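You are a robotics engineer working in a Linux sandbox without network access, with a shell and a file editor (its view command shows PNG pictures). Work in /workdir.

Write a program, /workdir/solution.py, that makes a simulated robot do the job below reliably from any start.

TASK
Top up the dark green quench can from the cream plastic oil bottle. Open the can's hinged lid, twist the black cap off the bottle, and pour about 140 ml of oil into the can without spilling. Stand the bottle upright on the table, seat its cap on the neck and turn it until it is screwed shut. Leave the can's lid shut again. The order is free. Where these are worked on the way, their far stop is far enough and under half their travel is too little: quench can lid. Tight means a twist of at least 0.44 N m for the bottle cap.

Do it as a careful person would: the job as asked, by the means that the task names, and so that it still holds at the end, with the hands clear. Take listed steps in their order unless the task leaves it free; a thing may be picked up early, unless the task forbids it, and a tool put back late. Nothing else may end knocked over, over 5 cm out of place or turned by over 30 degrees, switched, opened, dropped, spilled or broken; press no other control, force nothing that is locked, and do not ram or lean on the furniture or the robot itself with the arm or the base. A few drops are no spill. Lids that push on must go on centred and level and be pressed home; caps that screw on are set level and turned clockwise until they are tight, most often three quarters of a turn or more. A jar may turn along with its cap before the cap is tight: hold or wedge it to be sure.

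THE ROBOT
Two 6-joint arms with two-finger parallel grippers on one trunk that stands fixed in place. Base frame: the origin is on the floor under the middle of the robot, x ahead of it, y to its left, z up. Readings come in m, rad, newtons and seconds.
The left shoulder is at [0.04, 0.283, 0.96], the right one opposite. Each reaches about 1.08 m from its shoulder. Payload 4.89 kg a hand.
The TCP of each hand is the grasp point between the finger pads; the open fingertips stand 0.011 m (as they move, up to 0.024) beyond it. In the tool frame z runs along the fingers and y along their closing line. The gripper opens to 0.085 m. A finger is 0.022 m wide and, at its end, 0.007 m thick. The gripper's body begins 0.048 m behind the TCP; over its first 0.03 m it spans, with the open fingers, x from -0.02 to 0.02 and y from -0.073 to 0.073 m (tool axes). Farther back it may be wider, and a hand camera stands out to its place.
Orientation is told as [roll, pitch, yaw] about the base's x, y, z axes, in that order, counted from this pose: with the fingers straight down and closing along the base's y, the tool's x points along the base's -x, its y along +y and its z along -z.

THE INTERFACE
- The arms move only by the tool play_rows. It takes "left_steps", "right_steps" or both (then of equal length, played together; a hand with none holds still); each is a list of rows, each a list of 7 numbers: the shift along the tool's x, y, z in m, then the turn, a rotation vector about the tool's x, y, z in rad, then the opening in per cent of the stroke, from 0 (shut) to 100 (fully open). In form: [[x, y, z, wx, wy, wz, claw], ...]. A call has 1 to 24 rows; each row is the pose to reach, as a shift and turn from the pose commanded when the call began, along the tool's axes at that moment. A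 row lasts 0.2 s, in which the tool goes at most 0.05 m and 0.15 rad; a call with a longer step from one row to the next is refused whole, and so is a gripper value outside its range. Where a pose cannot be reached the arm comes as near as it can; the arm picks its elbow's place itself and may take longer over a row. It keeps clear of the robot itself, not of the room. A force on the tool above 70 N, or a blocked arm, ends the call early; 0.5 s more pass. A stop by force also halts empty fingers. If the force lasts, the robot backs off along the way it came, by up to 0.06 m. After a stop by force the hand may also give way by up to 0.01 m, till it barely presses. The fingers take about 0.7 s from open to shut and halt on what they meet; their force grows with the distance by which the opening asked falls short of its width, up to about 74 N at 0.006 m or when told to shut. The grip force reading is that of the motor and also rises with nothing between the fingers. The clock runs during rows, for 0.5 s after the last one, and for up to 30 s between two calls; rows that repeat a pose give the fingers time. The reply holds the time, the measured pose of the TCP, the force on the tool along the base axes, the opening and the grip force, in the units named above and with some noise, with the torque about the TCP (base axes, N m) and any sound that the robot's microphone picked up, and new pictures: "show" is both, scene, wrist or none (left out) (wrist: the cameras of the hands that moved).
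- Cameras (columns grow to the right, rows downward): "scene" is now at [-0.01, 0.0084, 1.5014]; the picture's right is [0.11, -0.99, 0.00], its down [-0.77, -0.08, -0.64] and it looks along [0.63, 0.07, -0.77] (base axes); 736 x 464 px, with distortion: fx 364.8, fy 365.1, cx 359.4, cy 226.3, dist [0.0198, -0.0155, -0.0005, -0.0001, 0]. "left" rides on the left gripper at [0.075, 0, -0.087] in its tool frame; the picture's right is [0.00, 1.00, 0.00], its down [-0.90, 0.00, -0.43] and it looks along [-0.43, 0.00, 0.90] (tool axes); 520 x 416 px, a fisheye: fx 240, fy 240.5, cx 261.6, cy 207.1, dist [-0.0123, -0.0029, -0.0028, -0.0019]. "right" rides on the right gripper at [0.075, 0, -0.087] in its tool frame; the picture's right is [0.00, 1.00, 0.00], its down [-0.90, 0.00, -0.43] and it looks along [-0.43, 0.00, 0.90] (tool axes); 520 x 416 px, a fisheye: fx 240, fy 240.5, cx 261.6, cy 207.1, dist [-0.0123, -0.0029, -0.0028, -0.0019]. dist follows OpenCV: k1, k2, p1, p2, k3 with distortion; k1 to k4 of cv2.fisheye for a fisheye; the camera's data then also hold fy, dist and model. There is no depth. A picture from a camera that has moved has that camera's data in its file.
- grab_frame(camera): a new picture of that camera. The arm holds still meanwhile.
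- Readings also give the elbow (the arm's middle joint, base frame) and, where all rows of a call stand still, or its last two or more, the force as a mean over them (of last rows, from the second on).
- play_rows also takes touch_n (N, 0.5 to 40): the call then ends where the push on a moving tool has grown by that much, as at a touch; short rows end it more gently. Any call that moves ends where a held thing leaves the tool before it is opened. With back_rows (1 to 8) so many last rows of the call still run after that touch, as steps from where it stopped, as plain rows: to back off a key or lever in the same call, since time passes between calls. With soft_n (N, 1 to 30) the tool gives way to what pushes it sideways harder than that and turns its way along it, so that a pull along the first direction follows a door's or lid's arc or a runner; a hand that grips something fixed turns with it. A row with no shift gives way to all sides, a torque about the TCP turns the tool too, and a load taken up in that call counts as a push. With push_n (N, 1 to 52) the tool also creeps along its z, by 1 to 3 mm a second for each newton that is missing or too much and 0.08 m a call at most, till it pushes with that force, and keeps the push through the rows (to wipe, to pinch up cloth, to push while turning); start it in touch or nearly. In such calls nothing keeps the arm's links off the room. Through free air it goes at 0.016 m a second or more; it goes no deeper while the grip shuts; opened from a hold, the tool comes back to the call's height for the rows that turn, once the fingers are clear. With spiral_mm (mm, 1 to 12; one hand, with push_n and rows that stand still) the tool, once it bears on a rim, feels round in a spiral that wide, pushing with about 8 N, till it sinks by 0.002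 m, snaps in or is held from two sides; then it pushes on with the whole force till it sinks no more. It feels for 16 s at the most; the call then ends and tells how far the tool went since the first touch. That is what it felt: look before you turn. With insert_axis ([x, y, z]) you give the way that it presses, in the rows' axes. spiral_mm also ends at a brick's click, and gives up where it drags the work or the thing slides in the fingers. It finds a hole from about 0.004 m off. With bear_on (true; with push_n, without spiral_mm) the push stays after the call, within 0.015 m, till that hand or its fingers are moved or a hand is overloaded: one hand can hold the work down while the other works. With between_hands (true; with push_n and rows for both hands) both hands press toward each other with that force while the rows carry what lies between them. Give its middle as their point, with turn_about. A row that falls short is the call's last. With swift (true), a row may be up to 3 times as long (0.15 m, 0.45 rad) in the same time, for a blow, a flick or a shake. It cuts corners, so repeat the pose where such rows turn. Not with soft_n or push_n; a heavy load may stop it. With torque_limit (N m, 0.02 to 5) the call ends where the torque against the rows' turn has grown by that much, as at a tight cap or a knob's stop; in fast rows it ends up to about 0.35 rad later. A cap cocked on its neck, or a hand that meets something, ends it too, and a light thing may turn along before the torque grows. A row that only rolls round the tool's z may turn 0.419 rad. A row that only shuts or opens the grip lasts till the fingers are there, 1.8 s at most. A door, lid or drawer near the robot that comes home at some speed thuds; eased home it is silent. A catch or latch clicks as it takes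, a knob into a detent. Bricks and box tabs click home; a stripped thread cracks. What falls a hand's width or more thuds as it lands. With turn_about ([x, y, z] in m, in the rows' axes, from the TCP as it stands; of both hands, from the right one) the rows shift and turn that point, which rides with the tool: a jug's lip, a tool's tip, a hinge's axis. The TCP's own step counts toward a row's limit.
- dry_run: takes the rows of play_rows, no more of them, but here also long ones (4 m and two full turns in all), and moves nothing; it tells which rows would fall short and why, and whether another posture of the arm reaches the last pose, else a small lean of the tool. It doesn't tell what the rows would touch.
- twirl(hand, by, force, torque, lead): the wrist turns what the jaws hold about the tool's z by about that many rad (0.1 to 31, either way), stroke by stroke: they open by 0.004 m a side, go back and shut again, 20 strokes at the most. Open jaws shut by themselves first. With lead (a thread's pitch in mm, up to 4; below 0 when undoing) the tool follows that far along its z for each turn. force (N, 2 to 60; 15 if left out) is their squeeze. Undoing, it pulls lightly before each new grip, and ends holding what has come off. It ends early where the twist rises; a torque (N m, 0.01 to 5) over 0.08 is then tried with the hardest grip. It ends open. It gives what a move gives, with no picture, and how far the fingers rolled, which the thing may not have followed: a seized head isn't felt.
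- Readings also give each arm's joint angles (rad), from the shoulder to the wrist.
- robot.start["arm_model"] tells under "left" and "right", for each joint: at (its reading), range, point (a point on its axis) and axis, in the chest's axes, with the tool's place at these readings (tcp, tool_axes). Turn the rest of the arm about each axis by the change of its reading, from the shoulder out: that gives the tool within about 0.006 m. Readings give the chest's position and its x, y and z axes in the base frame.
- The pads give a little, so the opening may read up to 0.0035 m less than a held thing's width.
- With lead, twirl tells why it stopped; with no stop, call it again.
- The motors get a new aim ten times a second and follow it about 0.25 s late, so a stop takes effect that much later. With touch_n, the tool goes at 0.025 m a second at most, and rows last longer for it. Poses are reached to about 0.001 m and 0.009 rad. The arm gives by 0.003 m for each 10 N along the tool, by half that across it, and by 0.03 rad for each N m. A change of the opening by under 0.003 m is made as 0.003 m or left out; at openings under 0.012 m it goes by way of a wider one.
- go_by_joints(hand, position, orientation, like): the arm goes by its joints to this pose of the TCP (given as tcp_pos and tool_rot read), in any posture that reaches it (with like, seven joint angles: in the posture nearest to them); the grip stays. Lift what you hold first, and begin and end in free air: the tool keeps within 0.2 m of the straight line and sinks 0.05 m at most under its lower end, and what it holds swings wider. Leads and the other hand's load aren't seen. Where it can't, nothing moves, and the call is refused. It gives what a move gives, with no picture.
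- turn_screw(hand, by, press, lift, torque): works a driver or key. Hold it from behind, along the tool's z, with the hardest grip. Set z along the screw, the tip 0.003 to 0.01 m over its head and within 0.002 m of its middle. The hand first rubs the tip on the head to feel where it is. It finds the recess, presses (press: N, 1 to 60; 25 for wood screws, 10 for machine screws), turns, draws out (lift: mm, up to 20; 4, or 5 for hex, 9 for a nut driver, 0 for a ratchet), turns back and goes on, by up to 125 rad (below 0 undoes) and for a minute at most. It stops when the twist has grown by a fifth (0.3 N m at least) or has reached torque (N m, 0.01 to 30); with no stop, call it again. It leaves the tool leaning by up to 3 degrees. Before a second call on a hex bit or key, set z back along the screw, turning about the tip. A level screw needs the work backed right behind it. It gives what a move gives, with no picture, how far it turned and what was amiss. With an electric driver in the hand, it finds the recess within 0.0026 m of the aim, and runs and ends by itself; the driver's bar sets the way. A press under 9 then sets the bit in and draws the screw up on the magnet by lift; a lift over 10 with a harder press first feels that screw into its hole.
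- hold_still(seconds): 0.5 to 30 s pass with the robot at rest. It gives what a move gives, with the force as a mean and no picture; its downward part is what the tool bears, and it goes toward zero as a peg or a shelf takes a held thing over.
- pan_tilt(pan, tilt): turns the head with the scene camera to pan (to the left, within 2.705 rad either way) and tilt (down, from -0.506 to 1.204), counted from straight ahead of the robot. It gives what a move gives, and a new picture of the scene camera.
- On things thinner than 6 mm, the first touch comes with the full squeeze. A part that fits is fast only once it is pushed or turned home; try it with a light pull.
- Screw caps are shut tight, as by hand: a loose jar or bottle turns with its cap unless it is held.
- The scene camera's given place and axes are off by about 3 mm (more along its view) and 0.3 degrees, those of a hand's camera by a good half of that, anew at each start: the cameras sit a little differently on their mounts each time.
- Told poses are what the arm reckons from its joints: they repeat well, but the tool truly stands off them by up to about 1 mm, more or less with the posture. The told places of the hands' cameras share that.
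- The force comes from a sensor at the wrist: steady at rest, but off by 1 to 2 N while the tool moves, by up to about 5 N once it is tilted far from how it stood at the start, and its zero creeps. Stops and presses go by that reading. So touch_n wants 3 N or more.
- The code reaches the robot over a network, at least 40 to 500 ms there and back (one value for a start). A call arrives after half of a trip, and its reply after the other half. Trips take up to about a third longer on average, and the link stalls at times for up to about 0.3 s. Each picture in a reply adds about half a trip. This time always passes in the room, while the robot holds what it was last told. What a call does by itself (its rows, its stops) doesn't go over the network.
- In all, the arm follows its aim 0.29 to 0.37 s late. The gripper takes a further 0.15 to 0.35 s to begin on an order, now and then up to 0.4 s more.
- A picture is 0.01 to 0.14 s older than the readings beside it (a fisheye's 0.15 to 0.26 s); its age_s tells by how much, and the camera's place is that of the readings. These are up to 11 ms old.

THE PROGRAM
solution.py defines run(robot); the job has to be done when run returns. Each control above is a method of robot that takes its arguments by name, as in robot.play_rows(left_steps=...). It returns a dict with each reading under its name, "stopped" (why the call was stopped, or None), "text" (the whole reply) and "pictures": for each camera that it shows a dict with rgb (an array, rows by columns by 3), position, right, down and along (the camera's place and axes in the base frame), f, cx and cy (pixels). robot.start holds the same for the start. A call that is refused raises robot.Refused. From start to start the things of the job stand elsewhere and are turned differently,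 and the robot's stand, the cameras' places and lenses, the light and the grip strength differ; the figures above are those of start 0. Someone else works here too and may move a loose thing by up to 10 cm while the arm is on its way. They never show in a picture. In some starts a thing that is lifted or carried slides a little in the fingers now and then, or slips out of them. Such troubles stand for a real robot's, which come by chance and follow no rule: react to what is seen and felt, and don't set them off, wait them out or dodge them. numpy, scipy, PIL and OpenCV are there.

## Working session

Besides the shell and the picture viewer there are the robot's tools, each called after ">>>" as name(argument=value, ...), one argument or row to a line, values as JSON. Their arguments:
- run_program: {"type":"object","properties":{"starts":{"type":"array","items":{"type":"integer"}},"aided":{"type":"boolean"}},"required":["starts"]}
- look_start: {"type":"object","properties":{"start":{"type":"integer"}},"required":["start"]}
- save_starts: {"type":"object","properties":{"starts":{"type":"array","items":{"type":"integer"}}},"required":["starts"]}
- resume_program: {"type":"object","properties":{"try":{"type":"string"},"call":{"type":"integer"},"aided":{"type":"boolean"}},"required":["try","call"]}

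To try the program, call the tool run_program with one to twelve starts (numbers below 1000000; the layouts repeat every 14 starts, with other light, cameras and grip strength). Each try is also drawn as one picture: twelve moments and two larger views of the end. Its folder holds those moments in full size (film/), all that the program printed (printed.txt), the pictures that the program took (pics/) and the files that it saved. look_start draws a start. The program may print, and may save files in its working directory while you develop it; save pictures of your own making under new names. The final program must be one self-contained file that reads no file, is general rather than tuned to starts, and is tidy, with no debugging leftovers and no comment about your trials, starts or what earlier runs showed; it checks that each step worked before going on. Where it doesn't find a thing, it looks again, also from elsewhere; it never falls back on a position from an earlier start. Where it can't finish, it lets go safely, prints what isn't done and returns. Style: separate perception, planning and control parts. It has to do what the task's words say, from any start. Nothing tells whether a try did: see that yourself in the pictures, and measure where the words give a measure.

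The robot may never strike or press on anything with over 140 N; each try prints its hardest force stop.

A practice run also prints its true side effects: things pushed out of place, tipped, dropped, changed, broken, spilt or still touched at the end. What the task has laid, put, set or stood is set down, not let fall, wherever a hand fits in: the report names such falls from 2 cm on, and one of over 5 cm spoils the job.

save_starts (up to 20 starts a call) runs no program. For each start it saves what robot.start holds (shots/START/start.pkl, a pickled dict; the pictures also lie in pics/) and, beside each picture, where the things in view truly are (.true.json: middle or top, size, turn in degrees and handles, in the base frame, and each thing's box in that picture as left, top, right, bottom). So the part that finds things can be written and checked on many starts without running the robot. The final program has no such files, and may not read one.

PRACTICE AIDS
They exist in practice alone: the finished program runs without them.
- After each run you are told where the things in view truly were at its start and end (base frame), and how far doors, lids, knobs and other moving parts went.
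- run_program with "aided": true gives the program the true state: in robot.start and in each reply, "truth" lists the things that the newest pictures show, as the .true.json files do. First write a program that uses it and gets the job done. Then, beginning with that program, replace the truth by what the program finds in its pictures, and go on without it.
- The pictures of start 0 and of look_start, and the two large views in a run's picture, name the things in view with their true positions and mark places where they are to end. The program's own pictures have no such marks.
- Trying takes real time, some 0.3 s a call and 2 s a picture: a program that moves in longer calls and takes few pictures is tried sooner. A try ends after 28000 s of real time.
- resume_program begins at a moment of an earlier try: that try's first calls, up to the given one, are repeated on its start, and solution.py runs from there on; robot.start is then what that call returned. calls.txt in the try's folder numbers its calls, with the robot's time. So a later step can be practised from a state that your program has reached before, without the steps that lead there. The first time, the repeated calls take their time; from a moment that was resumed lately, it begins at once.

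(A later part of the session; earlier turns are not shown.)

```bash
cd /workdir; cat src/c_plan.py
```

```text
# ======================================================================================
# Planning. "Ease" is clearance or joint room over the amount wished for: 1 is comfortable,
# 0 is a collision or a limit.
# ======================================================================================

CARRY_LIFT = 0.055
CAP_GRIP_Z = TABLE_Z + CAP_TOP + 0.008
KNOB_OPENING, CAP_OPENING = 0.047, 0.06
KNOB_STANDOFF, BOTTLE_STANDOFF = 0.05, 0.11
MOST_TILT = np.radians(112)
ML_PER_DEGREE, FLOW_LAG = 19.0, 5.0      # oil that a further tilt frees, and the seconds it takes to run out
RIPPLE_ML = 12.0                         # how much too high the level looks while oil falls on it
TIP_FROM, TIP_TO = np.radians([-30, 60])     # the hand's leans for a quarter turn of the loose cap
WHEEL_GRIP = 0.015                           # height at which to take it when it stands on its side
ALL_YAWS = np.radians(np.arange(0, 360, 15))
LEAST_EASE = 0.3
BAR_AT, BAR_RADIUS, BAR_HEIGHT = np.array([-0.095, -0.365]), 0.04, 0.16     # leans on the table's right end


def cylinder_distance(points, middle, axis, radius, half_length):
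    offset = points - middle
    along = offset @ axis
    radial = np.sqrt(np.maximum(np.sum(offset ** 2, -1) - along ** 2, 0.0)) - radius
    axial = np.abs(along) - half_length
    return np.hypot(np.maximum(radial, 0), np.maximum(axial, 0)) + np.minimum(np.maximum(radial, axial), 0)


def standing_distance(points, xy, radius, height):
    return cylinder_distance(points, at_height(xy, TABLE_Z), UP, radius, height)


@dataclass
class World:
    """What the arms have to keep clear of."""
    table: Table = None
    tins: list = field(default_factory=list)
    can: Can = None
    bottle: object = None           # its place, or None while it is carried
    spheres: object = None          # the other arm: centres and radii
    knob: bool = True

    def distance(self, points):
        height, table, can = points[..., 2] - TABLE_Z, self.table, self.can
        parts = [height]
        if table is not None:
            to_back = TABLE_HALF[0] - table.local(points)[..., 0]
            beam = np.hypot(np.maximum(to_back + 0.02, 0), np.maximum(np.abs(height - 0.465) - 0.06, 0))
            bar = standing_distance(points, table.centre + BAR_AT @ table.axes, BAR_RADIUS, BAR_HEIGHT)
            parts += [to_back + 0.06, beam, bar]
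        if can is not None:
            parts += [standing_distance(points, can.xy, CAN_RADIUS, RIM_Z - TABLE_Z),
                      cylinder_distance(points, can.lid_centre, can.lid_axes[:, 2], LID_RADIUS, LID_HALF)]
        parts += [standing_distance(points, tin, 0.048, 0.035) for tin in self.tins]
        if self.knob and can is not None:
            parts.append(np.linalg.norm(points - can.knob, axis=-1) - KNOB_RADIUS)
        if self.bottle is not None:
            parts += [standing_distance(points, self.bottle, r, h) for r, h in ((0.035, 0.14), (0.02, CAP_TOP))]
        if self.spheres is not None:
            centres, radii = self.spheres
            parts.append((cdist(points.reshape(-1, 3), centres) - radii).min(-1).reshape(points.shape[:-1]) - 0.015)
        return np.min(parts, 0)


def hand_outline(opening, loaded):
    """Spheres round the hand, and the bottle in it: x, y, z, radius, clearance wished for."""
    half, tip = opening / 2, 0.012 - 0.013 * (opening / FULL_OPENING) ** 2
    spheres = [(0, 0, -0.068, 0.02, 0.012), (0.082, 0, -0.1, 0.023, 0.02), (0.055, 0, -0.113, 0.018, 0.02),
               (-0.043, 0, -0.102, 0.026, 0.02)] + [(0, 0, z, 0.042, 0.02) for z in (-0.115, -0.15, -0.19)]
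    for side in (-1, 1):
        spheres += [(0, side * (half + 0.005), z, 0.012, 0.009) for z in (tip, tip - 0.014, tip - 0.028)]
        spheres += [(0, side * (half + 0.012), -0.038, 0.017, 0.015), (0, side * 0.035, -0.085, 0.022, 0.02),
                    (0, side * (0.042 + 0.28 * half), -0.063, 0.021, 0.02)]
    if loaded:
        spheres += [(h - GRIP_HEIGHT, 0, 0, r, 0.012) for h, r in
                    ((0.02, 0.04), (0.055, 0.036), (0.09, 0.036), (0.122, 0.035), (0.155, 0.024), (0.185, 0.018))]
    return np.array(spheres)


class Body:
    """One arm's kinematics and outline. Joint vectors have seven entries, the third unused.

    A level grip with the camera on top needs the wrist flipped: its sixth entry is then negative.
    """
    UPPER, FORE, SIDE, WRIST, HAND = 0.425, 0.392, 0.134, 0.1, 0.2421

    def __init__(self, side, start):
        model = start["arm_model"][side]
        self.sign = 1.0 if side == "left" else -1.0
        self.base = np.add(model["point"][0], start["chest position"])
        self.limits = np.array(model["range"], float)

    def forward(self, q):
        """Tool poses, and points along the arm from the upper arm to the wrist."""
        swing = spin(2, -self.sign * q[..., 0])
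        inward = -self.sign * self.SIDE * swing[..., 1]
        elbow = self.base + self.UPPER * (swing @ spin(1, q[..., 1]))[..., 2]
        wrist = elbow + self.FORE * (swing @ spin(1, q[..., 1] + q[..., 3]))[..., 2]
        axes = swing @ spin(1, q[..., 1] + q[..., 3] - q[..., 4])
        flange = wrist + inward + self.WRIST * axes[..., 0]
        axes = axes @ spin(0, self.sign * (q[..., 5] - np.pi / 2)) @ spin(2, self.sign * q[..., 6]) @ TOOL_DOWN
        points = [self.base + inward + (elbow - self.base) * k for k in (0.5, 0.75, 1.0)]
        points += [elbow + (wrist - elbow) * k for k in np.linspace(0, 1, 6)]
        points += [wrist + inward / 2, wrist + inward, flange]
        return pose_at(flange + self.HAND * axes[..., 2], axes), np.stack(points, -2)

    def inverse(self, pose, flipped):
        """Joint vectors for poses; NaN where out of reach."""
        axes, s = pose[..., :3, :3], self.sign
        flange = pose[..., :3, 3] - self.HAND * axes[..., 2] - self.base
        with np.errstate(invalid="ignore"):
            swing = np.arctan2(flange[..., 1], flange[..., 0]) + s * np.arcsin(
                self.SIDE / np.hypot(flange[..., 0], flange[..., 1]))
            axes = spin(2, -swing) @ axes
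            z, flip = axes[..., 2], -1.0 if flipped else 1.0
            bend = flip * np.arccos(np.clip(-s * z[..., 1], -1, 1))
            pitch = np.arctan2(-flip * z[..., 0], -flip * z[..., 2])
            out = np.sum(flange * heading(swing), -1) - self.WRIST * np.cos(pitch)
            up = flange[..., 2] + self.WRIST * np.sin(pitch)
            elbow = np.arccos((out ** 2 + up ** 2 - self.UPPER ** 2 - self.FORE ** 2) / (2 * self.UPPER * self.FORE))
        lean = np.arctan2(out, up) - np.arctan2(self.FORE * np.sin(elbow), self.UPPER + self.FORE * np.cos(elbow))
        roll = spin(0, s * (np.pi / 2 - bend)) @ spin(1, -pitch) @ axes @ TOOL_DOWN
        return np.stack([-s * swing, lean, 0 * lean, elbow, wrap(lean + elbow - pitch - 1.8) + 1.8, bend,
                         s * np.arctan2(roll[..., 1, 0], roll[..., 0, 0])], -1)

    def outline(self, q, opening, loaded=False):
        """Centres, radii and wished clearances of spheres round the arm; the hand's come last."""
        pose, links = self.forward(q)
        hand = hand_outline(opening, loaded)
        centres = np.concatenate([links, place(pose[..., None, :, :], hand[:, :3])], -2)
        return centres, np.append(np.full(12, 0.06), hand[:, 3]), np.append(np.full(12, 0.035), hand[:, 4])

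    def ease(self, q, world, opening, loaded=False):
        """The least of joint room, distance from singular postures and clearance, at most 1."""
        room = np.delete(np.minimum(q - self.limits[:, 0], self.limits[:, 1] - q), 2, -1).min(-1) / 0.2
        ease = np.nan_to_num(np.min([room, q[..., 3] / 0.4 - 0.2, np.abs(np.sin(q[..., 5])) / 0.4], 0), nan=-1.0)
        ease, fit = np.minimum(ease, 1.0), ease > 0
        if fit.any():
            centres, radii, wished = self.outline(q[fit], opening, loaded)
            clear = world.distance(centres) - radii
            clear[:, 8:] = np.minimum(clear[:, 8:], centres[:, 8:, 0] - radii[8:] - 0.14)
            own = np.linalg.norm(centres[:, 12:19, None] - centres[:, None, 4:9], axis=-1).min(-1)
            clear[:, 12:19] = np.minimum(clear[:, 12:19], own - radii[12:19] - 0.05)
            ease[fit] = np.minimum(ease[fit], (clear / wished).min(-1))
        return ease

    def path_ease(self, poses, flipped, world, opening, loaded=False):
        """Ease of paths given as poses [path, step]; `world` may be a list with one for each step."""
        q = self.inverse(poses, flipped)
        worlds = world if isinstance(world, list) else [world] * q.shape[1]
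        ease = np.where(np.abs(np.diff(q, axis=1)).max((1, 2), initial=0.0) < 2.0, 1.0, -1.0)
        ease[np.isnan(q).any((1, 2))] = -1.0
        for step, surroundings in enumerate(worlds):
            fit = ease > 0
            ease[fit] = np.minimum(ease[fit], self.ease(q[fit, step], surroundings, opening, loaded))
        return ease


def choose(ease, cost, what):
    """Index of the choice with the most ease less cost, and that value."""
    value = np.where(ease >= LEAST_EASE, ease - cost, -np.inf)
    if not np.isfinite(value).any():
        raise Trouble(f"no clear way to {what}")
    return int(np.argmax(value)), float(value.max())


def best_plan(plans, what):
    """Of plans that end with their value, the best."""
    if not plans:
        raise Trouble(f"no clear way to {what}")
    return max(plans, key=lambda plan: plan[-1])


def plan_route(body, world, start, goal, opening, loaded):
    """Joint vectors to pass from start to goal (in one posture), by raised corners where needed."""
    def corners(q):
        pose = body.forward(q)[0]
        up, back = combinations([0.0, 0.05, 0.12, 0.22], [0.0, 0.08, 0.18])
        inward = unit(at_height(body.base - pose[:3, 3], 0.0))
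        return body.inverse(shifted(pose, np.outer(up, UP) + np.outer(back, inward)), q[5] < 0)

    def legs(a, b, samples):
        q = a[..., None, :] + np.linspace(0, 1, samples)[:, None] * (b - a)[..., None, :]
        return body.ease(q, world, opening, loaded).min(-1), np.nan_to_num(np.linalg.norm(b - a, axis=-1))

    def settled(ease):
        return np.where(ease >= ends - 0.05, 1.0, ease - max(0.0, min(ends - LEAST_EASE, 0.1)))

    ends = body.ease(np.array([start, goal]), world, opening, loaded).min()
    if settled(legs(start, goal, 40)[0]) == 1.0:
        return [start, goal]
    first, last = corners(start)[:, None], corners(goal)[None]
    parts = [legs(start, first, 12), legs(first, last, 36), legs(last, goal, 12)]
    ease = settled(np.minimum(np.minimum(parts[0][0], parts[1][0]), parts[2][0]))
    best, _ = choose(ease.ravel(), 0.05 * sum(length for _, length in parts).ravel(), "move the arm there")
    i, j = np.unravel_index(best, ease.shape)
    return [start, first[i, 0], last[0, j], goal]


def hanging(point, yaw):
    """Fingers down, the camera on the side of this bearing."""
    return pose_at(point, frame(-UP, heading(yaw)))


def level(point, facing):
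    """Fingers level towards this bearing, the camera on top."""
    return pose_at(point, frame(heading(facing), UP))


def rest_pose(body, flipped):
    """High up near the robot, out of the other arm's way; the wrist is flipped here."""
    joints = [-0.4, -0.3, 0, 1.9, 0.03, -0.8, 0] if flipped else [-0.45, -0.3, 0, 1.5, 1.2, np.pi / 2, -0.45]
    return body.forward(np.array(joints, float))[0]


def plan_view(body, world, target, distance):
    """A pose from which the hand's camera looks down at the target as steeply as it can."""
    lean, side, yaw = combinations([0.0, 0.2, 0.4, 0.6], [-0.8, 0.0, 0.8], np.radians(np.arange(0, 360, 30)))
    home = bearing(body.base - target)
    sight = np.sin(lean)[:, None] * heading(home + side) + np.outer(np.cos(lean), UP)
    axes = frame(-sight, heading(home + yaw)) @ spin(1, CAMERA_TILT - 0.2)
    poses = pose_at(target + distance * sight - axes @ CAMERA_AT, axes)
    best, value = choose(body.path_ease(poses[:, None], False, world, FULL_OPENING),
                         0.4 * lean + 0.02 * np.abs(wrap(yaw)) + 0.01 * np.abs(side), "look from above")
    return poses[best], value - 0.1 * norm(body.base - target)


@dataclass
class KnobGrip:
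    """The hand's attitude to the lid: turned about the lid's normal, and pivoting on the knob."""
    twist: object
    lean_shut: object
    lean_open: object
    widest: float

    def pose(self, can):
        lean = self.lean_shut + (self.lean_open - self.lean_shut) * can.angle / self.widest
        axes = can.lid_axes @ spin(2, self.twist) @ spin(1, lean) @ TOOL_DOWN
        return backed(pose_at(can.knob, axes), 0.008)


def plan_swing(body, world, widest):
    """How to hold the knob so that the hand can follow the lid between shut and this angle."""
    twist, shut, wide = (np.radians(a) for a in
                         combinations(np.arange(-180, 180, 10), np.arange(-60, 61, 20), np.arange(-115, 116, 2.5)))
    cans = [world.can.opened(a) for a in np.linspace(widest, 0, 7)]
    worlds = [replace(world, can=can, knob=False) for can in cans[:1] + cans + cans[-1:]]
    end = KnobGrip(twist, shut, wide, widest).pose(cans[0])
    fit = body.ease(body.inverse(end, False), worlds[0], KNOB_OPENING) >= LEAST_EASE
    twist, shut, wide = twist[fit], shut[fit], wide[fit]
    path = [KnobGrip(twist, shut, wide, widest).pose(can) for can in cans]
    path = np.stack([backed(path[0], KNOB_STANDOFF)] + path + [backed(path[-1], KNOB_STANDOFF)], 1)
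    slant = np.arccos(np.clip(-path[:, :, 2, 2], -1, 1)).max(1)
    cost = 0.08 * np.abs(np.sin(twist)) + 0.04 * (np.abs(shut) + np.abs(wide) + np.abs(wide - shut)) + 0.1 * slant
    best, value = choose(body.path_ease(path, False, worlds, KNOB_OPENING), cost, "swing the lid")
    return KnobGrip(twist[best], shut[best], wide[best], widest), value


def plan_opening(body, world):
    """The swing that opens the lid to its stop or, out of reach of that, to where it stays up by itself."""
    plans = []
    for widest, penalty in zip(np.radians([103.5, 95, 92, 89, 86]), (0.0, 0.3, 0.32, 0.38, 0.5)):
        with suppress(Trouble):
            if widest > np.radians(100):
                plan_swing(body, world, LID_STOP + np.radians(0.5))
            grip, value = plan_swing(body, world, widest)
            plans.append((grip, value - penalty))
            if value > 0.5:
                break
    return best_plan(plans, "swing the lid")


def plan_closing(body, world):
    return plan_swing(body, world, world.can.angle)


def holding_ease(body, world, places, facings):
    """Ease of coming to a standing bottle from the side, and of lifting it."""
    grips = level(at_height(places, TABLE_Z + GRIP_HEIGHT), facings)
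    free = replace(world, bottle=None)
    way_in = np.stack([backed(grips, d) for d in (BOTTLE_STANDOFF, BOTTLE_STANDOFF / 2, 0.0)], 1)
    return np.minimum(body.path_ease(way_in, True, free, FULL_OPENING),
                      body.path_ease(shifted(grips, CARRY_LIFT * UP)[:, None], True, free, FULL_OPENING, True))


def awkwardness(body, places, facings):
    """How far a level hand points away from straight out of its arm."""
    out = np.asarray(places)[..., :2] - body.base[:2]
    return np.abs(wrap(facings - np.arctan2(out[..., 1], out[..., 0])))


def plan_grasp(body, world):
    """The bearing along which to take the bottle."""
    facings = np.radians(np.arange(-110, 111, 5))
    best, value = choose(holding_ease(body, world, world.bottle, facings),
                         0.1 * awkwardness(body, world.bottle, facings), "reach the bottle")
    return facings[best], value


def cap_views(xy, yaw):
    """Two poses, a quarter turn apart, with the camera straight above this place."""
    yaws = np.stack([yaw - np.pi / 4, yaw + np.pi / 4], -1)
    return hanging(at_height(xy, CAP_GRIP_Z + 0.055)[..., None, :] - CAMERA_AT[0] * heading(yaws), yaws)


def middle_yaw(body, xy):
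    """The yaw of a hanging hand at which its last joint is in the middle of its range."""
    return np.pi - body.sign * body.inverse(hanging(at_height(xy, CAP_GRIP_Z), np.pi), False)[..., 6]


def plan_bench(holder, turner, world):
    """Where and along which bearing one hand holds the standing bottle while the other turns its cap."""
    places = world.table.grid(0.03, 0.07)
    if world.bottle is not None:
        places = np.vstack([world.bottle, places])
    start = places[0] if world.bottle is not None else world.can.xy
    free = replace(world, bottle=None)
    yaw = np.nan_to_num(middle_yaw(turner, places))
    turns = hanging(at_height(places, CAP_GRIP_Z)[:, None], yaw[:, None] + np.linspace(-2.4, 2.4, 7))
    ease = np.minimum(turner.path_ease(turns, False, free, CAP_OPENING),
                      turner.path_ease(cap_views(places, yaw), False, free, FULL_OPENING))
    ease = np.minimum(ease, (standing_distance(at_height(places, TABLE_Z), world.can.xy, 0.085, 1.0) - 0.035) / 0.04)
    for tin in world.tins:
        ease = np.minimum(ease, (np.linalg.norm(places - tin, axis=-1) - 0.08) / 0.03)
    index, facings = combinations(np.flatnonzero(ease >= LEAST_EASE), np.radians(np.arange(-90, 91, 10)))
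    if not len(index):
        raise Trouble("no room to work on the cap")
    carry = np.linalg.norm(places[index] - start, axis=-1)
    ease = np.minimum(ease[index], holding_ease(holder, world, places[index], facings))
    cost = 0.1 * awkwardness(holder, places[index], facings) + 0.4 * carry + 0.08 * (carry > 0)
    for _ in range(len(index)):
        best, value = choose(ease, cost, "work on the cap with both hands")
        xy, facing = places[index[best]], facings[best]
        held = holder.outline(holder.inverse(level(at_height(xy, TABLE_Z + GRIP_HEIGHT), facing), True), FULL_OPENING)
        beside = turner.path_ease(cap_views(xy, yaw[index[best]])[None], False,
                                  replace(free, spheres=held[:2]), FULL_OPENING)[0]
        if beside >= ease[best] - 0.1:
            return xy, facing, value
        ease[best] = beside
    raise Trouble("no room to work on the cap")


def plan_handling(holder, turner, world):
    """The bench (place and bearing) and the bearing of the first grasp, if this holder can also pour."""
    xy, facing, value = plan_bench(holder, turner, world)
    grasp, ease = (facing, 1.0) if norm(xy - world.bottle) == 0.0 else plan_grasp(holder, world)
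    return (xy, facing), grasp, value + ease + plan_pour(holder, world)[1]


def standing_hand(xy, facing, grip):
    """The pose of a hand with the bottle at `grip` in its axes, when that stands upright on the table."""
    return pose_at(at_height(xy, TABLE_Z), frame(UP, heading(facing))) @ np.linalg.inv(grip)


@dataclass
class Pour:
    """The level hand points along `facing` and rolls one way or the other (`sense`), from a raised start."""
    facing: object
    sense: object
    raised: object
    TILTS = np.radians([0, 40, 55, 70, 90, 115])
    LIP_BACK = [0.115, 0.028, 0.022, 0.018, 0.015, 0.012]       # from the can's axis
    LIP_OVER = [0.12, 0.1, 0.08, 0.058, 0.04, 0.03]           # above its rim

    def pose(self, can_xy, tilt, mouth=(BOTTLE_HEIGHT - GRIP_HEIGHT, 0.0, 0.0)):
        """The hand's pose at this tilt, for a bottle whose mouth lies at `mouth` in the tool's axes."""
        upright = frame(heading(self.facing), UP)
        sense = np.asarray(self.sense, float)[..., None]
        over = np.interp(tilt, self.TILTS, self.LIP_OVER) + self.raised * max(np.cos(tilt), 0.0) ** 1.5
        lip = (at_height(can_xy, RIM_Z) + np.multiply.outer(over, UP)
               - np.interp(tilt, self.TILTS, self.LIP_BACK) * sense * upright[..., 1])
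        axes = upright @ spin(2, self.sense * tilt)
        return pose_at(place(pose_at(lip, axes), -(mouth + sense * [0.0, MOUTH_RADIUS, 0.0])), axes)

    def lookout(self, can_xy):
        """A pose short of the can, with the bottle upright, from which the camera sees the rim."""
        return shifted(backed(self.pose(can_xy, 0.0), 0.08), 0.03 * UP)


def plan_pour(body, world):
    facings, senses, raised = combinations(np.radians(np.arange(-100, 101, 5)), [-1.0, 1.0], np.arange(4) * 0.05)
    ways, xy = Pour(facings, senses, raised), world.can.xy
    path = np.stack([ways.lookout(xy)] + [ways.pose(xy, t) for t in np.linspace(0, MOST_TILT, 12)], 1)
    across = np.cos(facings - senses * np.pi / 2 - world.can.hinge)
    cost = 0.1 * awkwardness(body, path[:, -1, :3, 3], facings) + 0.05 * (1 - across) + 1.5 * raised
    best, value = choose(body.path_ease(path, True, replace(world, bottle=None), 0.07, True), cost, "pour")
    return Pour(facings[best], senses[best], raised[best]), value


def pour_sweep(body, start, pour, can_xy):
    """Centres and radii of the spheres that an arm sweeps on its way from a pose to the end of the pour."""
    poses = [start, pour.lookout(can_xy)] + [pour.pose(can_xy, tilt) for tilt in np.linspace(0, MOST_TILT, 4)]
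    q = body.inverse(np.array(poses), True)
    centres, radii, _ = body.outline(np.concatenate([np.linspace(q[0], q[1], 6), q[2:]]), 0.07, True)
    return centres.reshape(-1, 3), np.tile(radii, len(centres))


def plan_hover(body, world, busy, heights):
    """A pose low over the table for the hand with the cap, clear of the spheres that the other arm takes up."""
    places = world.table.grid(0.05, 0.07)
    index, height = combinations(np.arange(len(places)), heights)
    poses = hanging(at_height(places[index], TABLE_Z + height), np.nan_to_num(middle_yaw(body, places[index])))
    ease = body.path_ease(poses[:, None], False, replace(world, spheres=(busy[0], busy[1] + 0.04)), 0.04)
    ease = np.minimum(ease, np.linalg.norm(places[index] - world.can.xy, axis=-1) / 0.14)
    cost = 0.5 * height - 0.3 * np.minimum(world.table.margin(places[index]), 0.15)
    return poses[choose(ease - 0.5, cost, "hold the cap over the table")[0]]


def plan_wait(body, world, busy):
    """Where the hand with the cap waits while the other one pours."""
    with suppress(Trouble):
        return plan_hover(body, world, busy, [0.08, 0.2, 0.32, 0.45])
    return rest_pose(body, False)


def pinch(xy, height, yaw, lean):
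    """The fingertips just past a point over the table, the hand leaning so that its camera rises."""
    return backed(pose_at(at_height(xy, TABLE_Z + height), frame(-UP, heading(yaw)) @ spin(1, lean)), 0.0205)


def pinch_ease(body, world, xy, yaws, leans):
    """Ease of coming down to the table at each of the leans, which the fingertips may then touch."""
    path = [pinch(xy, height, yaws, lean) for lean in leans for height in (0.025, 0.08)]
    return body.path_ease(np.stack(path, 1), False, world, CAP_OPENING)


def plan_tipping(body, world, near):
    """A free place on the table, and a yaw, for turning the loose cap over."""
    places = world.table.grid(0.04, 0.1)
    index, yaws = combinations(np.arange(len(places)), ALL_YAWS)
    roomy = replace(world, tins=world.tins + [world.bottle, world.can.xy])
    ease = np.minimum(pinch_ease(body, world, places[index], yaws, [TIP_FROM, 0.0, TIP_TO]),
                      roomy.distance(at_height(places[index], TABLE_Z + 0.08)) / 0.07)
    best, _ = choose(ease, 0.3 * np.linalg.norm(places[index] - near, axis=-1), "turn the cap over")
    return places[index[best]], yaws[best]


def plan_pinch(body, world, cap, yaw):
    """The pose, and its lean, in which to take the loose cap: by its round side, and near to this yaw, if can be."""
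    turns, leans = combinations(ALL_YAWS if cap.axis is None else np.arange(4) * np.pi / 2, [0.0, TIP_FROM])
    yaws, by_faces = turns + (cap.axis or 0.0), (cap.axis is not None) * np.abs(np.sin(turns))
    cost = 0.1 * np.abs(wrap(yaws - yaw)) + by_faces + (-leans if cap.top_up else leans)
    best, _ = choose(pinch_ease(body, world, cap.xy, yaws, [leans]), cost, "take the cap from the table")
    height = WHEEL_GRIP if cap.axis is not None else CAP_HEIGHT / 2 if leans[best] else 0.003
    return pinch(cap.xy, height, yaws[best], leans[best]), leans[best]


def plan_tilt_step(log, settled):
    """How much farther to tilt, or None when it is time to tilt back.

    The log holds times and the ml that the level showed; `settled` is what was in before it began.
    """
    times, shown = np.transpose(log)
    if shown.max() < 8.0:
        return np.radians(2.2)
    poured = np.maximum.accumulate(np.maximum(shown - RIPPLE_ML, settled))
    beats = min(len(log) - 1, 2)
    span = times[-1] - times[-1 - beats]
    rate = (poured[-1] - poured[-1 - beats]) / span if beats else 0.0
    missing = TARGET_ML - poured[-1]
    if missing - (span / 4 + 1.0) * rate < 1.5:
        return None
    return np.radians(np.clip(0.5 * (missing - FLOW_LAG * rate) / ML_PER_DEGREE, 0.2 * (rate < 1.2), 1.4))
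```

```bash
cd /workdir; cat src/d_control.py; sed -n 1,300p src/e_job.py
```

```text
# ======================================================================================
# Control
# ======================================================================================

ROWS_A_CALL = 20


class Link:
    """The robot and its latest readings."""

    def __init__(self, robot):
        self.robot, self.readings = robot, robot.start

    def call(self, name, **arguments):
        try:
            reply = getattr(self.robot, name)(**arguments)
        except self.robot.Refused as refusal:
            raise Trouble(f"{name} was refused: {refusal}") from refusal
        if "left_tcp_pos" in reply:
            self.readings = reply
        return reply

    def wait(self, seconds=0.5):
        self.call("hold_still", seconds=seconds)

    def picture(self, camera):
        self.wait()
        return self.call("grab_frame", camera=camera)["pictures"][camera]


class Arm:
    def __init__(self, link, side):
        self.link, self.side = link, side
        self.body = Body(side, link.readings)
        self.aim = self.pose                 # the pose last commanded
        self.opening = FULL_OPENING          # the opening last commanded
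        self.mount = None                    # the camera's true place in the tool's axes
        self.view_of(link.readings["pictures"][side])

    def reading(self, name):
        return np.asarray(self.link.readings[f"{self.side}_{name}"], float)

    @property
    def pose(self):
        return pose_at(self.reading("tcp_pos"), from_rpy(self.reading("tool_rot")))

    @property
    def joints(self):
        return self.reading("joint angles")

    @property
    def flipped(self):
        return self.joints[5] < 0

    @property
    def width(self):
        return float(self.reading("grip_width"))

    @property
    def holding(self):
        return self.opening == 0.0 and self.width > 0.01

    @property
    def has_bottle(self):
        return self.holding and self.flipped

    def spheres(self):
        return self.body.outline(self.joints, self.width, self.has_bottle)[:2]

    def view_of(self, picture):
        view = View(picture)
        if self.mount is None and self.width > FULL_OPENING - 0.001:
            self.mount = see_mount(view, self.pose)
        return view if self.mount is None else view.seen_from(place(self.pose, self.mount))

    def look(self):
        return self.view_of(self.link.picture(self.side))

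    def glance(self, pose):
        """A small step and a picture in one call."""
        stopped = self.play(self.line(pose, 0.01) + [pose] * 2, show="wrist")
        if stopped:
            raise Trouble(f"the {self.side} arm was stopped ({stopped})")
        return self.view_of(self.link.readings["pictures"][self.side])

    def play(self, poses, opening=None, **options):
        """Go through the poses, one a row. Returns why the robot stopped early, or None."""
        if opening is not None:
            self.opening = opening
        claw = float(np.clip(100 * self.opening / FULL_OPENING, 0, 100))
        for first in range(0, len(poses), ROWS_A_CALL):
            part = np.asarray(poses[first:first + ROWS_A_CALL])
            steps = np.linalg.inv(self.aim) @ part
            rows = np.column_stack([steps[:, :3, 3], turn_of(steps[:, :3, :3]), np.full(len(part), claw)])
            stopped = self.link.call("play_rows", **{f"{self.side}_steps": rows.tolist()}, **options)["stopped"]
            self.aim = part[-1]
            if stopped or "push_n" in options:
                self.recover_aim()
            if stopped:
                return stopped
        return None

    def recover_aim(self):
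        """After the robot has changed the commanded pose by itself, take it from the readings."""
        pose = self.pose
        if pose[:3, 2] @ self.aim[:3, 2] > np.cos(0.025):
            pose[:3, :3] = frame(self.aim[:3, 2], pose[:3, 0])
        self.aim = pose

    def follow(self, poses, opening=None, **options):
        """Go through the poses and make sure of having arrived."""
        stopped = self.play(poses, opening, **options)
        if not stopped and not self.is_at(poses[-1]):
            self.link.wait(1.0)
        if stopped or not self.is_at(poses[-1]):
            self.recover_aim()
            raise Trouble(f"the {self.side} arm did not get there ({stopped or 'it fell short'})")

    def is_at(self, pose):
        miss = np.linalg.inv(pose) @ self.pose
        return norm(miss[:3, 3]) < 0.015 and norm(turn_of(miss[:3, :3])) < 0.05

    def line(self, goal, step):
        """Poses along the straight way to the goal, about `step` apart."""
        shift, swing = goal[:3, 3] - self.aim[:3, 3], turn_of(self.aim[:3, :3].T @ goal[:3, :3])
        count = int(max(norm(shift), norm(swing) / 3) / step) + 1
        return [pose_at(self.aim[:3, 3] + k * shift, self.aim[:3, :3] @ turn(k * swing))
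                for k in np.arange(1, count + 1) / count]

    def move(self, goal, step=0.02, opening=None, **options):
        self.follow(self.line(goal, step), opening, **options)

    def feel_down(self, lowest, force):
        """Go down towards a pose until something is touched; tells whether it was."""
        return self.play(self.line(lowest, 0.002), touch_n=force) is not None

    def trim(self, goal):
        """Take out what the arm lags behind its aim, so that it truly stands at the goal."""
        for _ in range(2):
            self.link.wait()
            self.play(self.line(goal @ np.linalg.inv(self.pose) @ self.aim, 0.01))

    def set_opening(self, opening):
        self.play([self.aim] * 4, opening)
        self.link.wait()

    def withdraw(self, opening, distance):
        """Let go and draw back along the fingers."""
        self.set_opening(opening)
        self.move(backed(self.aim, distance))

    def travel(self, goal, flipped, world, opening=None, loaded=False, step=0.044):
        """Go to a pose along a clear way, flipping the wrist at the resting place if need be."""
        if flipped != self.flipped:
            self.travel(rest_pose(self.body, self.flipped), self.flipped, world, opening)
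            self.flip()
        end = self.body.inverse(goal, flipped)
        if np.isnan(end).any():
            raise Trouble(f"out of the {self.side} arm's reach")
        corners = np.array(plan_route(self.body, world, self.joints, end, max(self.width, opening or 0.0), loaded))
        poses = self.body.forward(np.concatenate([np.linspace(a, b, 1000) for a, b in zip(corners, corners[1:])]))[0]
        poses = poses + (self.aim - poses[0]) * np.linspace(1, 0, len(poses))[:, None, None] * [0, 0, 0, 1]
        hops = np.linalg.inv(poses[:-1]) @ poses[1:]
        covered = np.cumsum(np.maximum(np.linalg.norm(hops[:, :3, 3], axis=1),
                                       np.linalg.norm(turn_of(hops[:, :3, :3]), axis=1) / 2.8))
        marks = np.linspace(0, covered[-1], int(covered[-1] / (0.9 * step)) + 2)[1:-1]
        self.follow(list(poses[np.searchsorted(covered, marks) + 1]) + [goal], opening)
        if norm(self.pose[:3, 3] - goal[:3, 3]) > 0.002:
            self.recover_aim()
            self.move(goal)

    def flip(self):
        flipped = not self.flipped
        goal = rest_pose(self.body, flipped)
        self.link.call("go_by_joints", hand=self.side, position=goal[:3, 3].tolist(),
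                       orientation=to_rpy(goal[:3, :3]).tolist(), like=self.body.inverse(goal, flipped).tolist())
        self.aim = goal
        if self.flipped != flipped or not self.is_at(goal):
            self.recover_aim()
            raise Trouble(f"the {self.side} wrist did not flip")

    def twirl(self, **arguments):
        """Turn what the fingers hold until the robot stops by itself; returns why it did."""
        for _ in range(3):
            stopped = self.link.call("twirl", hand=self.side, **arguments)["stopped"]
            self.link.wait()
            self.recover_aim()
            if stopped:
                return stopped
        return "it turns on and on"


# ======================================================================================
# The job. Every step starts from what is seen and felt, so it can be run again after trouble.
# ======================================================================================

MOST_SLIDE = 0.01                   # of the bottle in the fingers, before it is gripped anew
LEAST_BODY_WIDTH = 0.064            # a narrower grip is on the bottle's shoulder or neck
GAP_SHUT, GAP_SEATED, GAP_BARE = 0.0042, 0.009, 0.0135      # most neck that shows under the cap
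DRY_TILT = np.radians(60)           # no oil runs before it
SHORT_ML, LEAST_FREEBOARD = 9.0, 0.005


class Station:
    """Both arms, and what is known of the table."""

    def __init__(self, robot):
        self.link, self.world = Link(robot), World()
        self.arms = [Arm(self.link, side) for side in ("left", "right")]

    def other(self, arm):
        return self.arms[arm is self.arms[0]]

    @property
    def free_arms(self):
        return [arm for arm in self.arms if not arm.holding]

    def go(self, arm, goal, flipped, **options):
        arm.travel(goal, flipped, replace(self.world, spheres=self.other(arm).spheres()), **options)

    def rest(self, keep=None):
        """Take the hands out of the way, except one to keep and one that has the bottle."""
        for arm in self.arms:
            home = rest_pose(arm.body, arm.flipped)
            if not (arm is keep or arm.has_bottle or arm.is_at(home)):
                self.go(arm, home, arm.flipped, opening=None if arm.holding else FULL_OPENING)

    @staticmethod
    def best_arm(arms, planner, what):
        """The arm for which the planner finds the best plan, and that plan."""
        plans = []
        for arm in arms:
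            with suppress(Trouble):
                plans.append((arm, *planner(arm)))
        return best_plan(plans, what)[:-1]

    def overviews(self):
        """Pictures of the work place, from ever more places."""
        self.rest()
        yield View(self.link.picture("scene"))
        for pan in (0.35, -0.35, 0.0):
            self.link.call("pan_tilt", pan=pan, tilt=0.75)
            yield View(self.link.picture("scene"))
        for arm in self.free_arms:
            self.rest(keep=arm)
            self.go(arm, hanging([0.5, 0.15 * arm.body.sign, 1.27], np.pi), False)
            yield arm.look()

    def spot(self, finder, what):
        for view in self.overviews():
            xy = finder(view, self.world.table)
            if xy is not None:
                self.note_tins(view)
                return xy
        raise Trouble(f"the {what} is not to be seen on the table")

    def note_tins(self, view):
        seen = spot_tins(view, self.world.table)
        self.world.tins = seen + [tin for tin in self.world.tins if all(norm(tin - new) > 0.11 for new in seen)]

    def survey(self):
        world = self.world
        for view in self.overviews():
            world.table = world.table or find_table(view)
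            if world.table is None:
                continue
            self.note_tins(view)
            can, bottle = spot_can(view, world.table), spot_bottle(view, world.table)
            world.can = world.can if can is None else Can(can)
            world.bottle = world.bottle if bottle is None else bottle
            if world.can is not None and world.bottle is not None:
                return
        raise Trouble("the table, the can or the bottle is not to be seen")


class LidWork:
    def __init__(self, station):
        self.station, self.world = station, station.world
        self.touched = False

    def look(self):
        """See from above where the can stands, how it is turned and how far its lid is open."""
        station, world = self.station, self.world
        for nearer in (0.0, 0.02, -0.02):
            can, up = world.can, np.sin(world.can.angle)
            target = at_height(can.xy, LID_Z) + 0.03 * up * heading(can.hinge)
            arm, pose = station.best_arm([arm for arm in station.arms if not arm.has_bottle],
                                         lambda arm: plan_view(arm.body, world, target, 0.2 + 0.05 * up - nearer),
                                         "look at the can")
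            station.rest(keep=arm)
            station.go(arm, pose, False)
            seen = see_can(arm.look(), world.table, can)
            if seen is None:
                world.can = Can(station.spot(spot_can, "can"), can.hinge, can.angle)
                continue
            moved = norm(seen.xy - can.xy)
            unchanged = seen.angle != 0.0 and moved < 0.006 and abs(wrap(seen.hinge - can.hinge)) < 0.1
            world.can = (can if unchanged else seen).opened(LID_STOP if seen.angle > LID_FALLS_BACK else seen.angle)
            if moved < 0.04:
                return
        raise Trouble("the can is not to be made out from above")

    def swing(self, planner, opening):
        """Take the knob and lead the lid up, or down."""
        station, world, can = self.station, self.world, self.world.can
        arm, grip = station.best_arm(station.free_arms, lambda arm: planner(arm.body, world), "swing the lid")
        station.rest(keep=arm)
        station.go(arm, backed(grip.pose(can), KNOB_STANDOFF), False, opening=KNOB_OPENING)
        if opening:
            seen, support = fit_can(arm.look(), can)
            if support < 0.45 or norm(seen.knob - can.knob) > 0.004:
                raise Trouble("the knob is no longer where it was")
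        goal = grip.widest if opening else 0.0
        try:
            arm.move(grip.pose(can), 0.005, touch_n=8)
            arm.set_opening(2 * KNOB_RADIUS - 0.0016)
            if not arm.opening + 0.0005 < arm.width < 2 * KNOB_RADIUS + 0.003:
                raise Trouble("the fingers missed the knob")
            self.touched = True
            angles = goal + (can.angle - goal) * (1 - np.sin(np.linspace(0, np.pi / 2, 61)[1:]))
            arm.follow([grip.pose(can.opened(angle)) for angle in angles], touch_n=18)
            world.can = can.opened(goal)
        finally:
            arm.withdraw(KNOB_OPENING, KNOB_STANDOFF)
        self.look()

    def open(self):
        self.look()
        if self.world.can.angle == 0.0:
            self.swing(plan_opening, True)
        if self.world.can.angle < np.radians(75):
            raise Trouble("the lid did not stay up")

    def shut(self):
        if not self.touched:
            return
        self.look()
        if self.world.can.angle != 0.0:
            self.swing(plan_closing, False)
        if self.world.can.angle != 0.0:
            raise Trouble("the lid is still up")


class BottleWork:
    def __init__(self, station):
        self.station, self.world = station, station.world
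        self.holder, self.turner = station.arms
        self.capped, self.at_bottle = True, False
        self.grip = None            # the bottle's pose in the holder's axes
        self.stand = None           # place and bearing at which it last stood in the hand
        self.bench = None           # place and bearing for the work on its cap

    @property
    def carried(self):
        return self.holder.holding and self.world.bottle is None

    @property
    def has_slid(self):
        return norm(place(self.grip, GRIP_HEIGHT * UP)) > MOST_SLIDE or abs(self.grip[2, 2]) > 0.1

    def inspect(self, view=None):
        """See how the bottle sits in the fingers."""
        for _ in range(2):
            view = view or self.holder.look()
            if not self.holder.holding or self.holder.width < LEAST_BODY_WIDTH:
                raise Trouble("the bottle has slipped out of the grip")
            grip, view = see_held_bottle(view, self.holder.pose, self.capped), None
            if grip is not None:
                self.grip = grip
                return
        raise Trouble("the bottle is not to be made out in the hand")

    def withdraw(self):
        self.at_bottle = False
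        self.holder.withdraw(FULL_OPENING, BOTTLE_STANDOFF)

    def free_neck(self):
        """If the bottle has slipped until the fingers caught its neck, have it stand and let go of it."""
        holder = self.holder
        if not holder.has_bottle or holder.width > LEAST_BODY_WIDTH:
            return
        if holder.pose[2, 3] > TABLE_Z + BOTTLE_HEIGHT:
            over = level(at_height(self.stand[0], TABLE_Z + BOTTLE_HEIGHT + CARRY_LIFT), self.stand[1])
            self.station.go(holder, over, True, loaded=True, step=0.025)
            holder.feel_down(shifted(over, -0.1 * UP), 4)
        self.world.bottle = holder.pose[:2, 3]
        self.withdraw()

    def find(self):
        """With the hand out of the way, see roughly where the bottle stands."""
        if self.at_bottle:
            self.withdraw()
        xy = self.station.spot(spot_bottle, "bottle")
        if self.world.bottle is None or norm(xy - self.world.bottle) > 0.015:
            self.world.bottle = xy

    def take(self):
        """Grip the standing bottle from the side, looking again as the hand comes near."""
        station, world = self.station, self.world
        self.free_neck()
        if self.holder.holding:
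            return
        self.find()
        holder, self.bench, facing = station.best_arm(
            station.free_arms, lambda arm: plan_handling(arm.body, station.other(arm).body, world), "handle the bottle")
        self.holder, self.turner = holder, station.other(holder)
        outside = backed(self.hold(facing), BOTTLE_STANDOFF)
        station.go(holder, outside, True, opening=FULL_OPENING)
        try:
            for leeway, standoff in ((0.025, 0.06), (0.008, 0.0)):
                planned, seen = world.bottle, see_standing_bottle(holder.look(), world.bottle, 0.12, self.capped)
                if seen is None:
                    raise Trouble("the bottle is not before the hand")
                world.bottle = seen
                if norm(seen - planned) > leeway:
                    raise Trouble("the bottle is no longer where it was")
                holder.move(backed(self.hold(facing), standoff), 0.012)
        except Trouble:
            holder.move(outside)
            raise
        self.at_bottle = True
        self.close(facing)

    def hold(self, facing):
        return level(at_height(self.world.bottle, TABLE_Z + GRIP_HEIGHT), facing)

    def close(self, facing):
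        """Centre the open fingers on the standing bottle, and shut them."""
        holder = self.holder
        between = see_held_bottle(holder.look(), holder.pose, self.capped)
        if between is None:
            raise Trouble("the bottle is not between the fingers")
        self.world.bottle = place(holder.pose @ between, 0.15 * UP)[:2]
        holder.move(self.hold(facing), 0.01)
        holder.set_opening(0.0)
        self.stand = (self.world.bottle, facing)
        self.inspect()

    def lift(self):
        """Have the bottle off the table, in a good grip."""
        for _ in range(4):
            self.take()
            if not self.carried:
                self.world.bottle = None
                self.holder.move(shifted(self.holder.aim, CARRY_LIFT * UP), 0.01)
            self.inspect()
            if not self.has_slid:
                return
            print("The bottle has slid in the fingers; gripping it anew.")
            self.set_down(*self.stand)
        raise Trouble("the bottle keeps sliding in the fingers")

    def set_down(self, xy, facing):
        """Carry the bottle to a place, stand it there by touch, and grip it anew."""
        holder = self.holder
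        over = shifted(standing_hand(xy, facing, self.grip), CARRY_LIFT * UP)
        if norm(over[:2, 3] - holder.aim[:2, 3]) > 0.02:
            self.station.go(holder, over, True, loaded=True, step=0.025)
        for _ in range(3):
            with suppress(Trouble):
                self.inspect()
            down = standing_hand(xy, facing, self.grip)
            holder.move(shifted(down, max(holder.aim[2, 3] - down[2, 3], 0.0) * UP), 0.01)
            if holder.feel_down(shifted(down, -0.01 * UP), 4) and holder.pose[2, 3] < down[2, 3] + 0.004:
                break
        else:
            raise Trouble("the bottle did not meet the table")
        self.world.bottle = np.array(xy)
        holder.set_opening(FULL_OPENING)
        self.close(facing)

    def to_bench(self):
        """Have the bottle standing in the hand where the other hand can work on its cap."""
        self.take()
        xy, facing = self.bench
        if self.carried or norm(self.stand[0] - xy) > 0.04 or self.stand[1] != facing:
            if not self.carried:
                self.lift()
            self.set_down(xy, facing)

    def let_go(self):
        """Leave the bottle standing, and see that it does."""
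        self.free_neck()
        if self.carried:
            self.set_down(*self.stand)
        if self.holder.holding:
            self.station.rest()
            self.withdraw()
            if see_standing_bottle(self.holder.look(), self.world.bottle, 0.03, self.capped) is not None:
                return
        if self.at_bottle or self.stand is not None:
            self.find()
```

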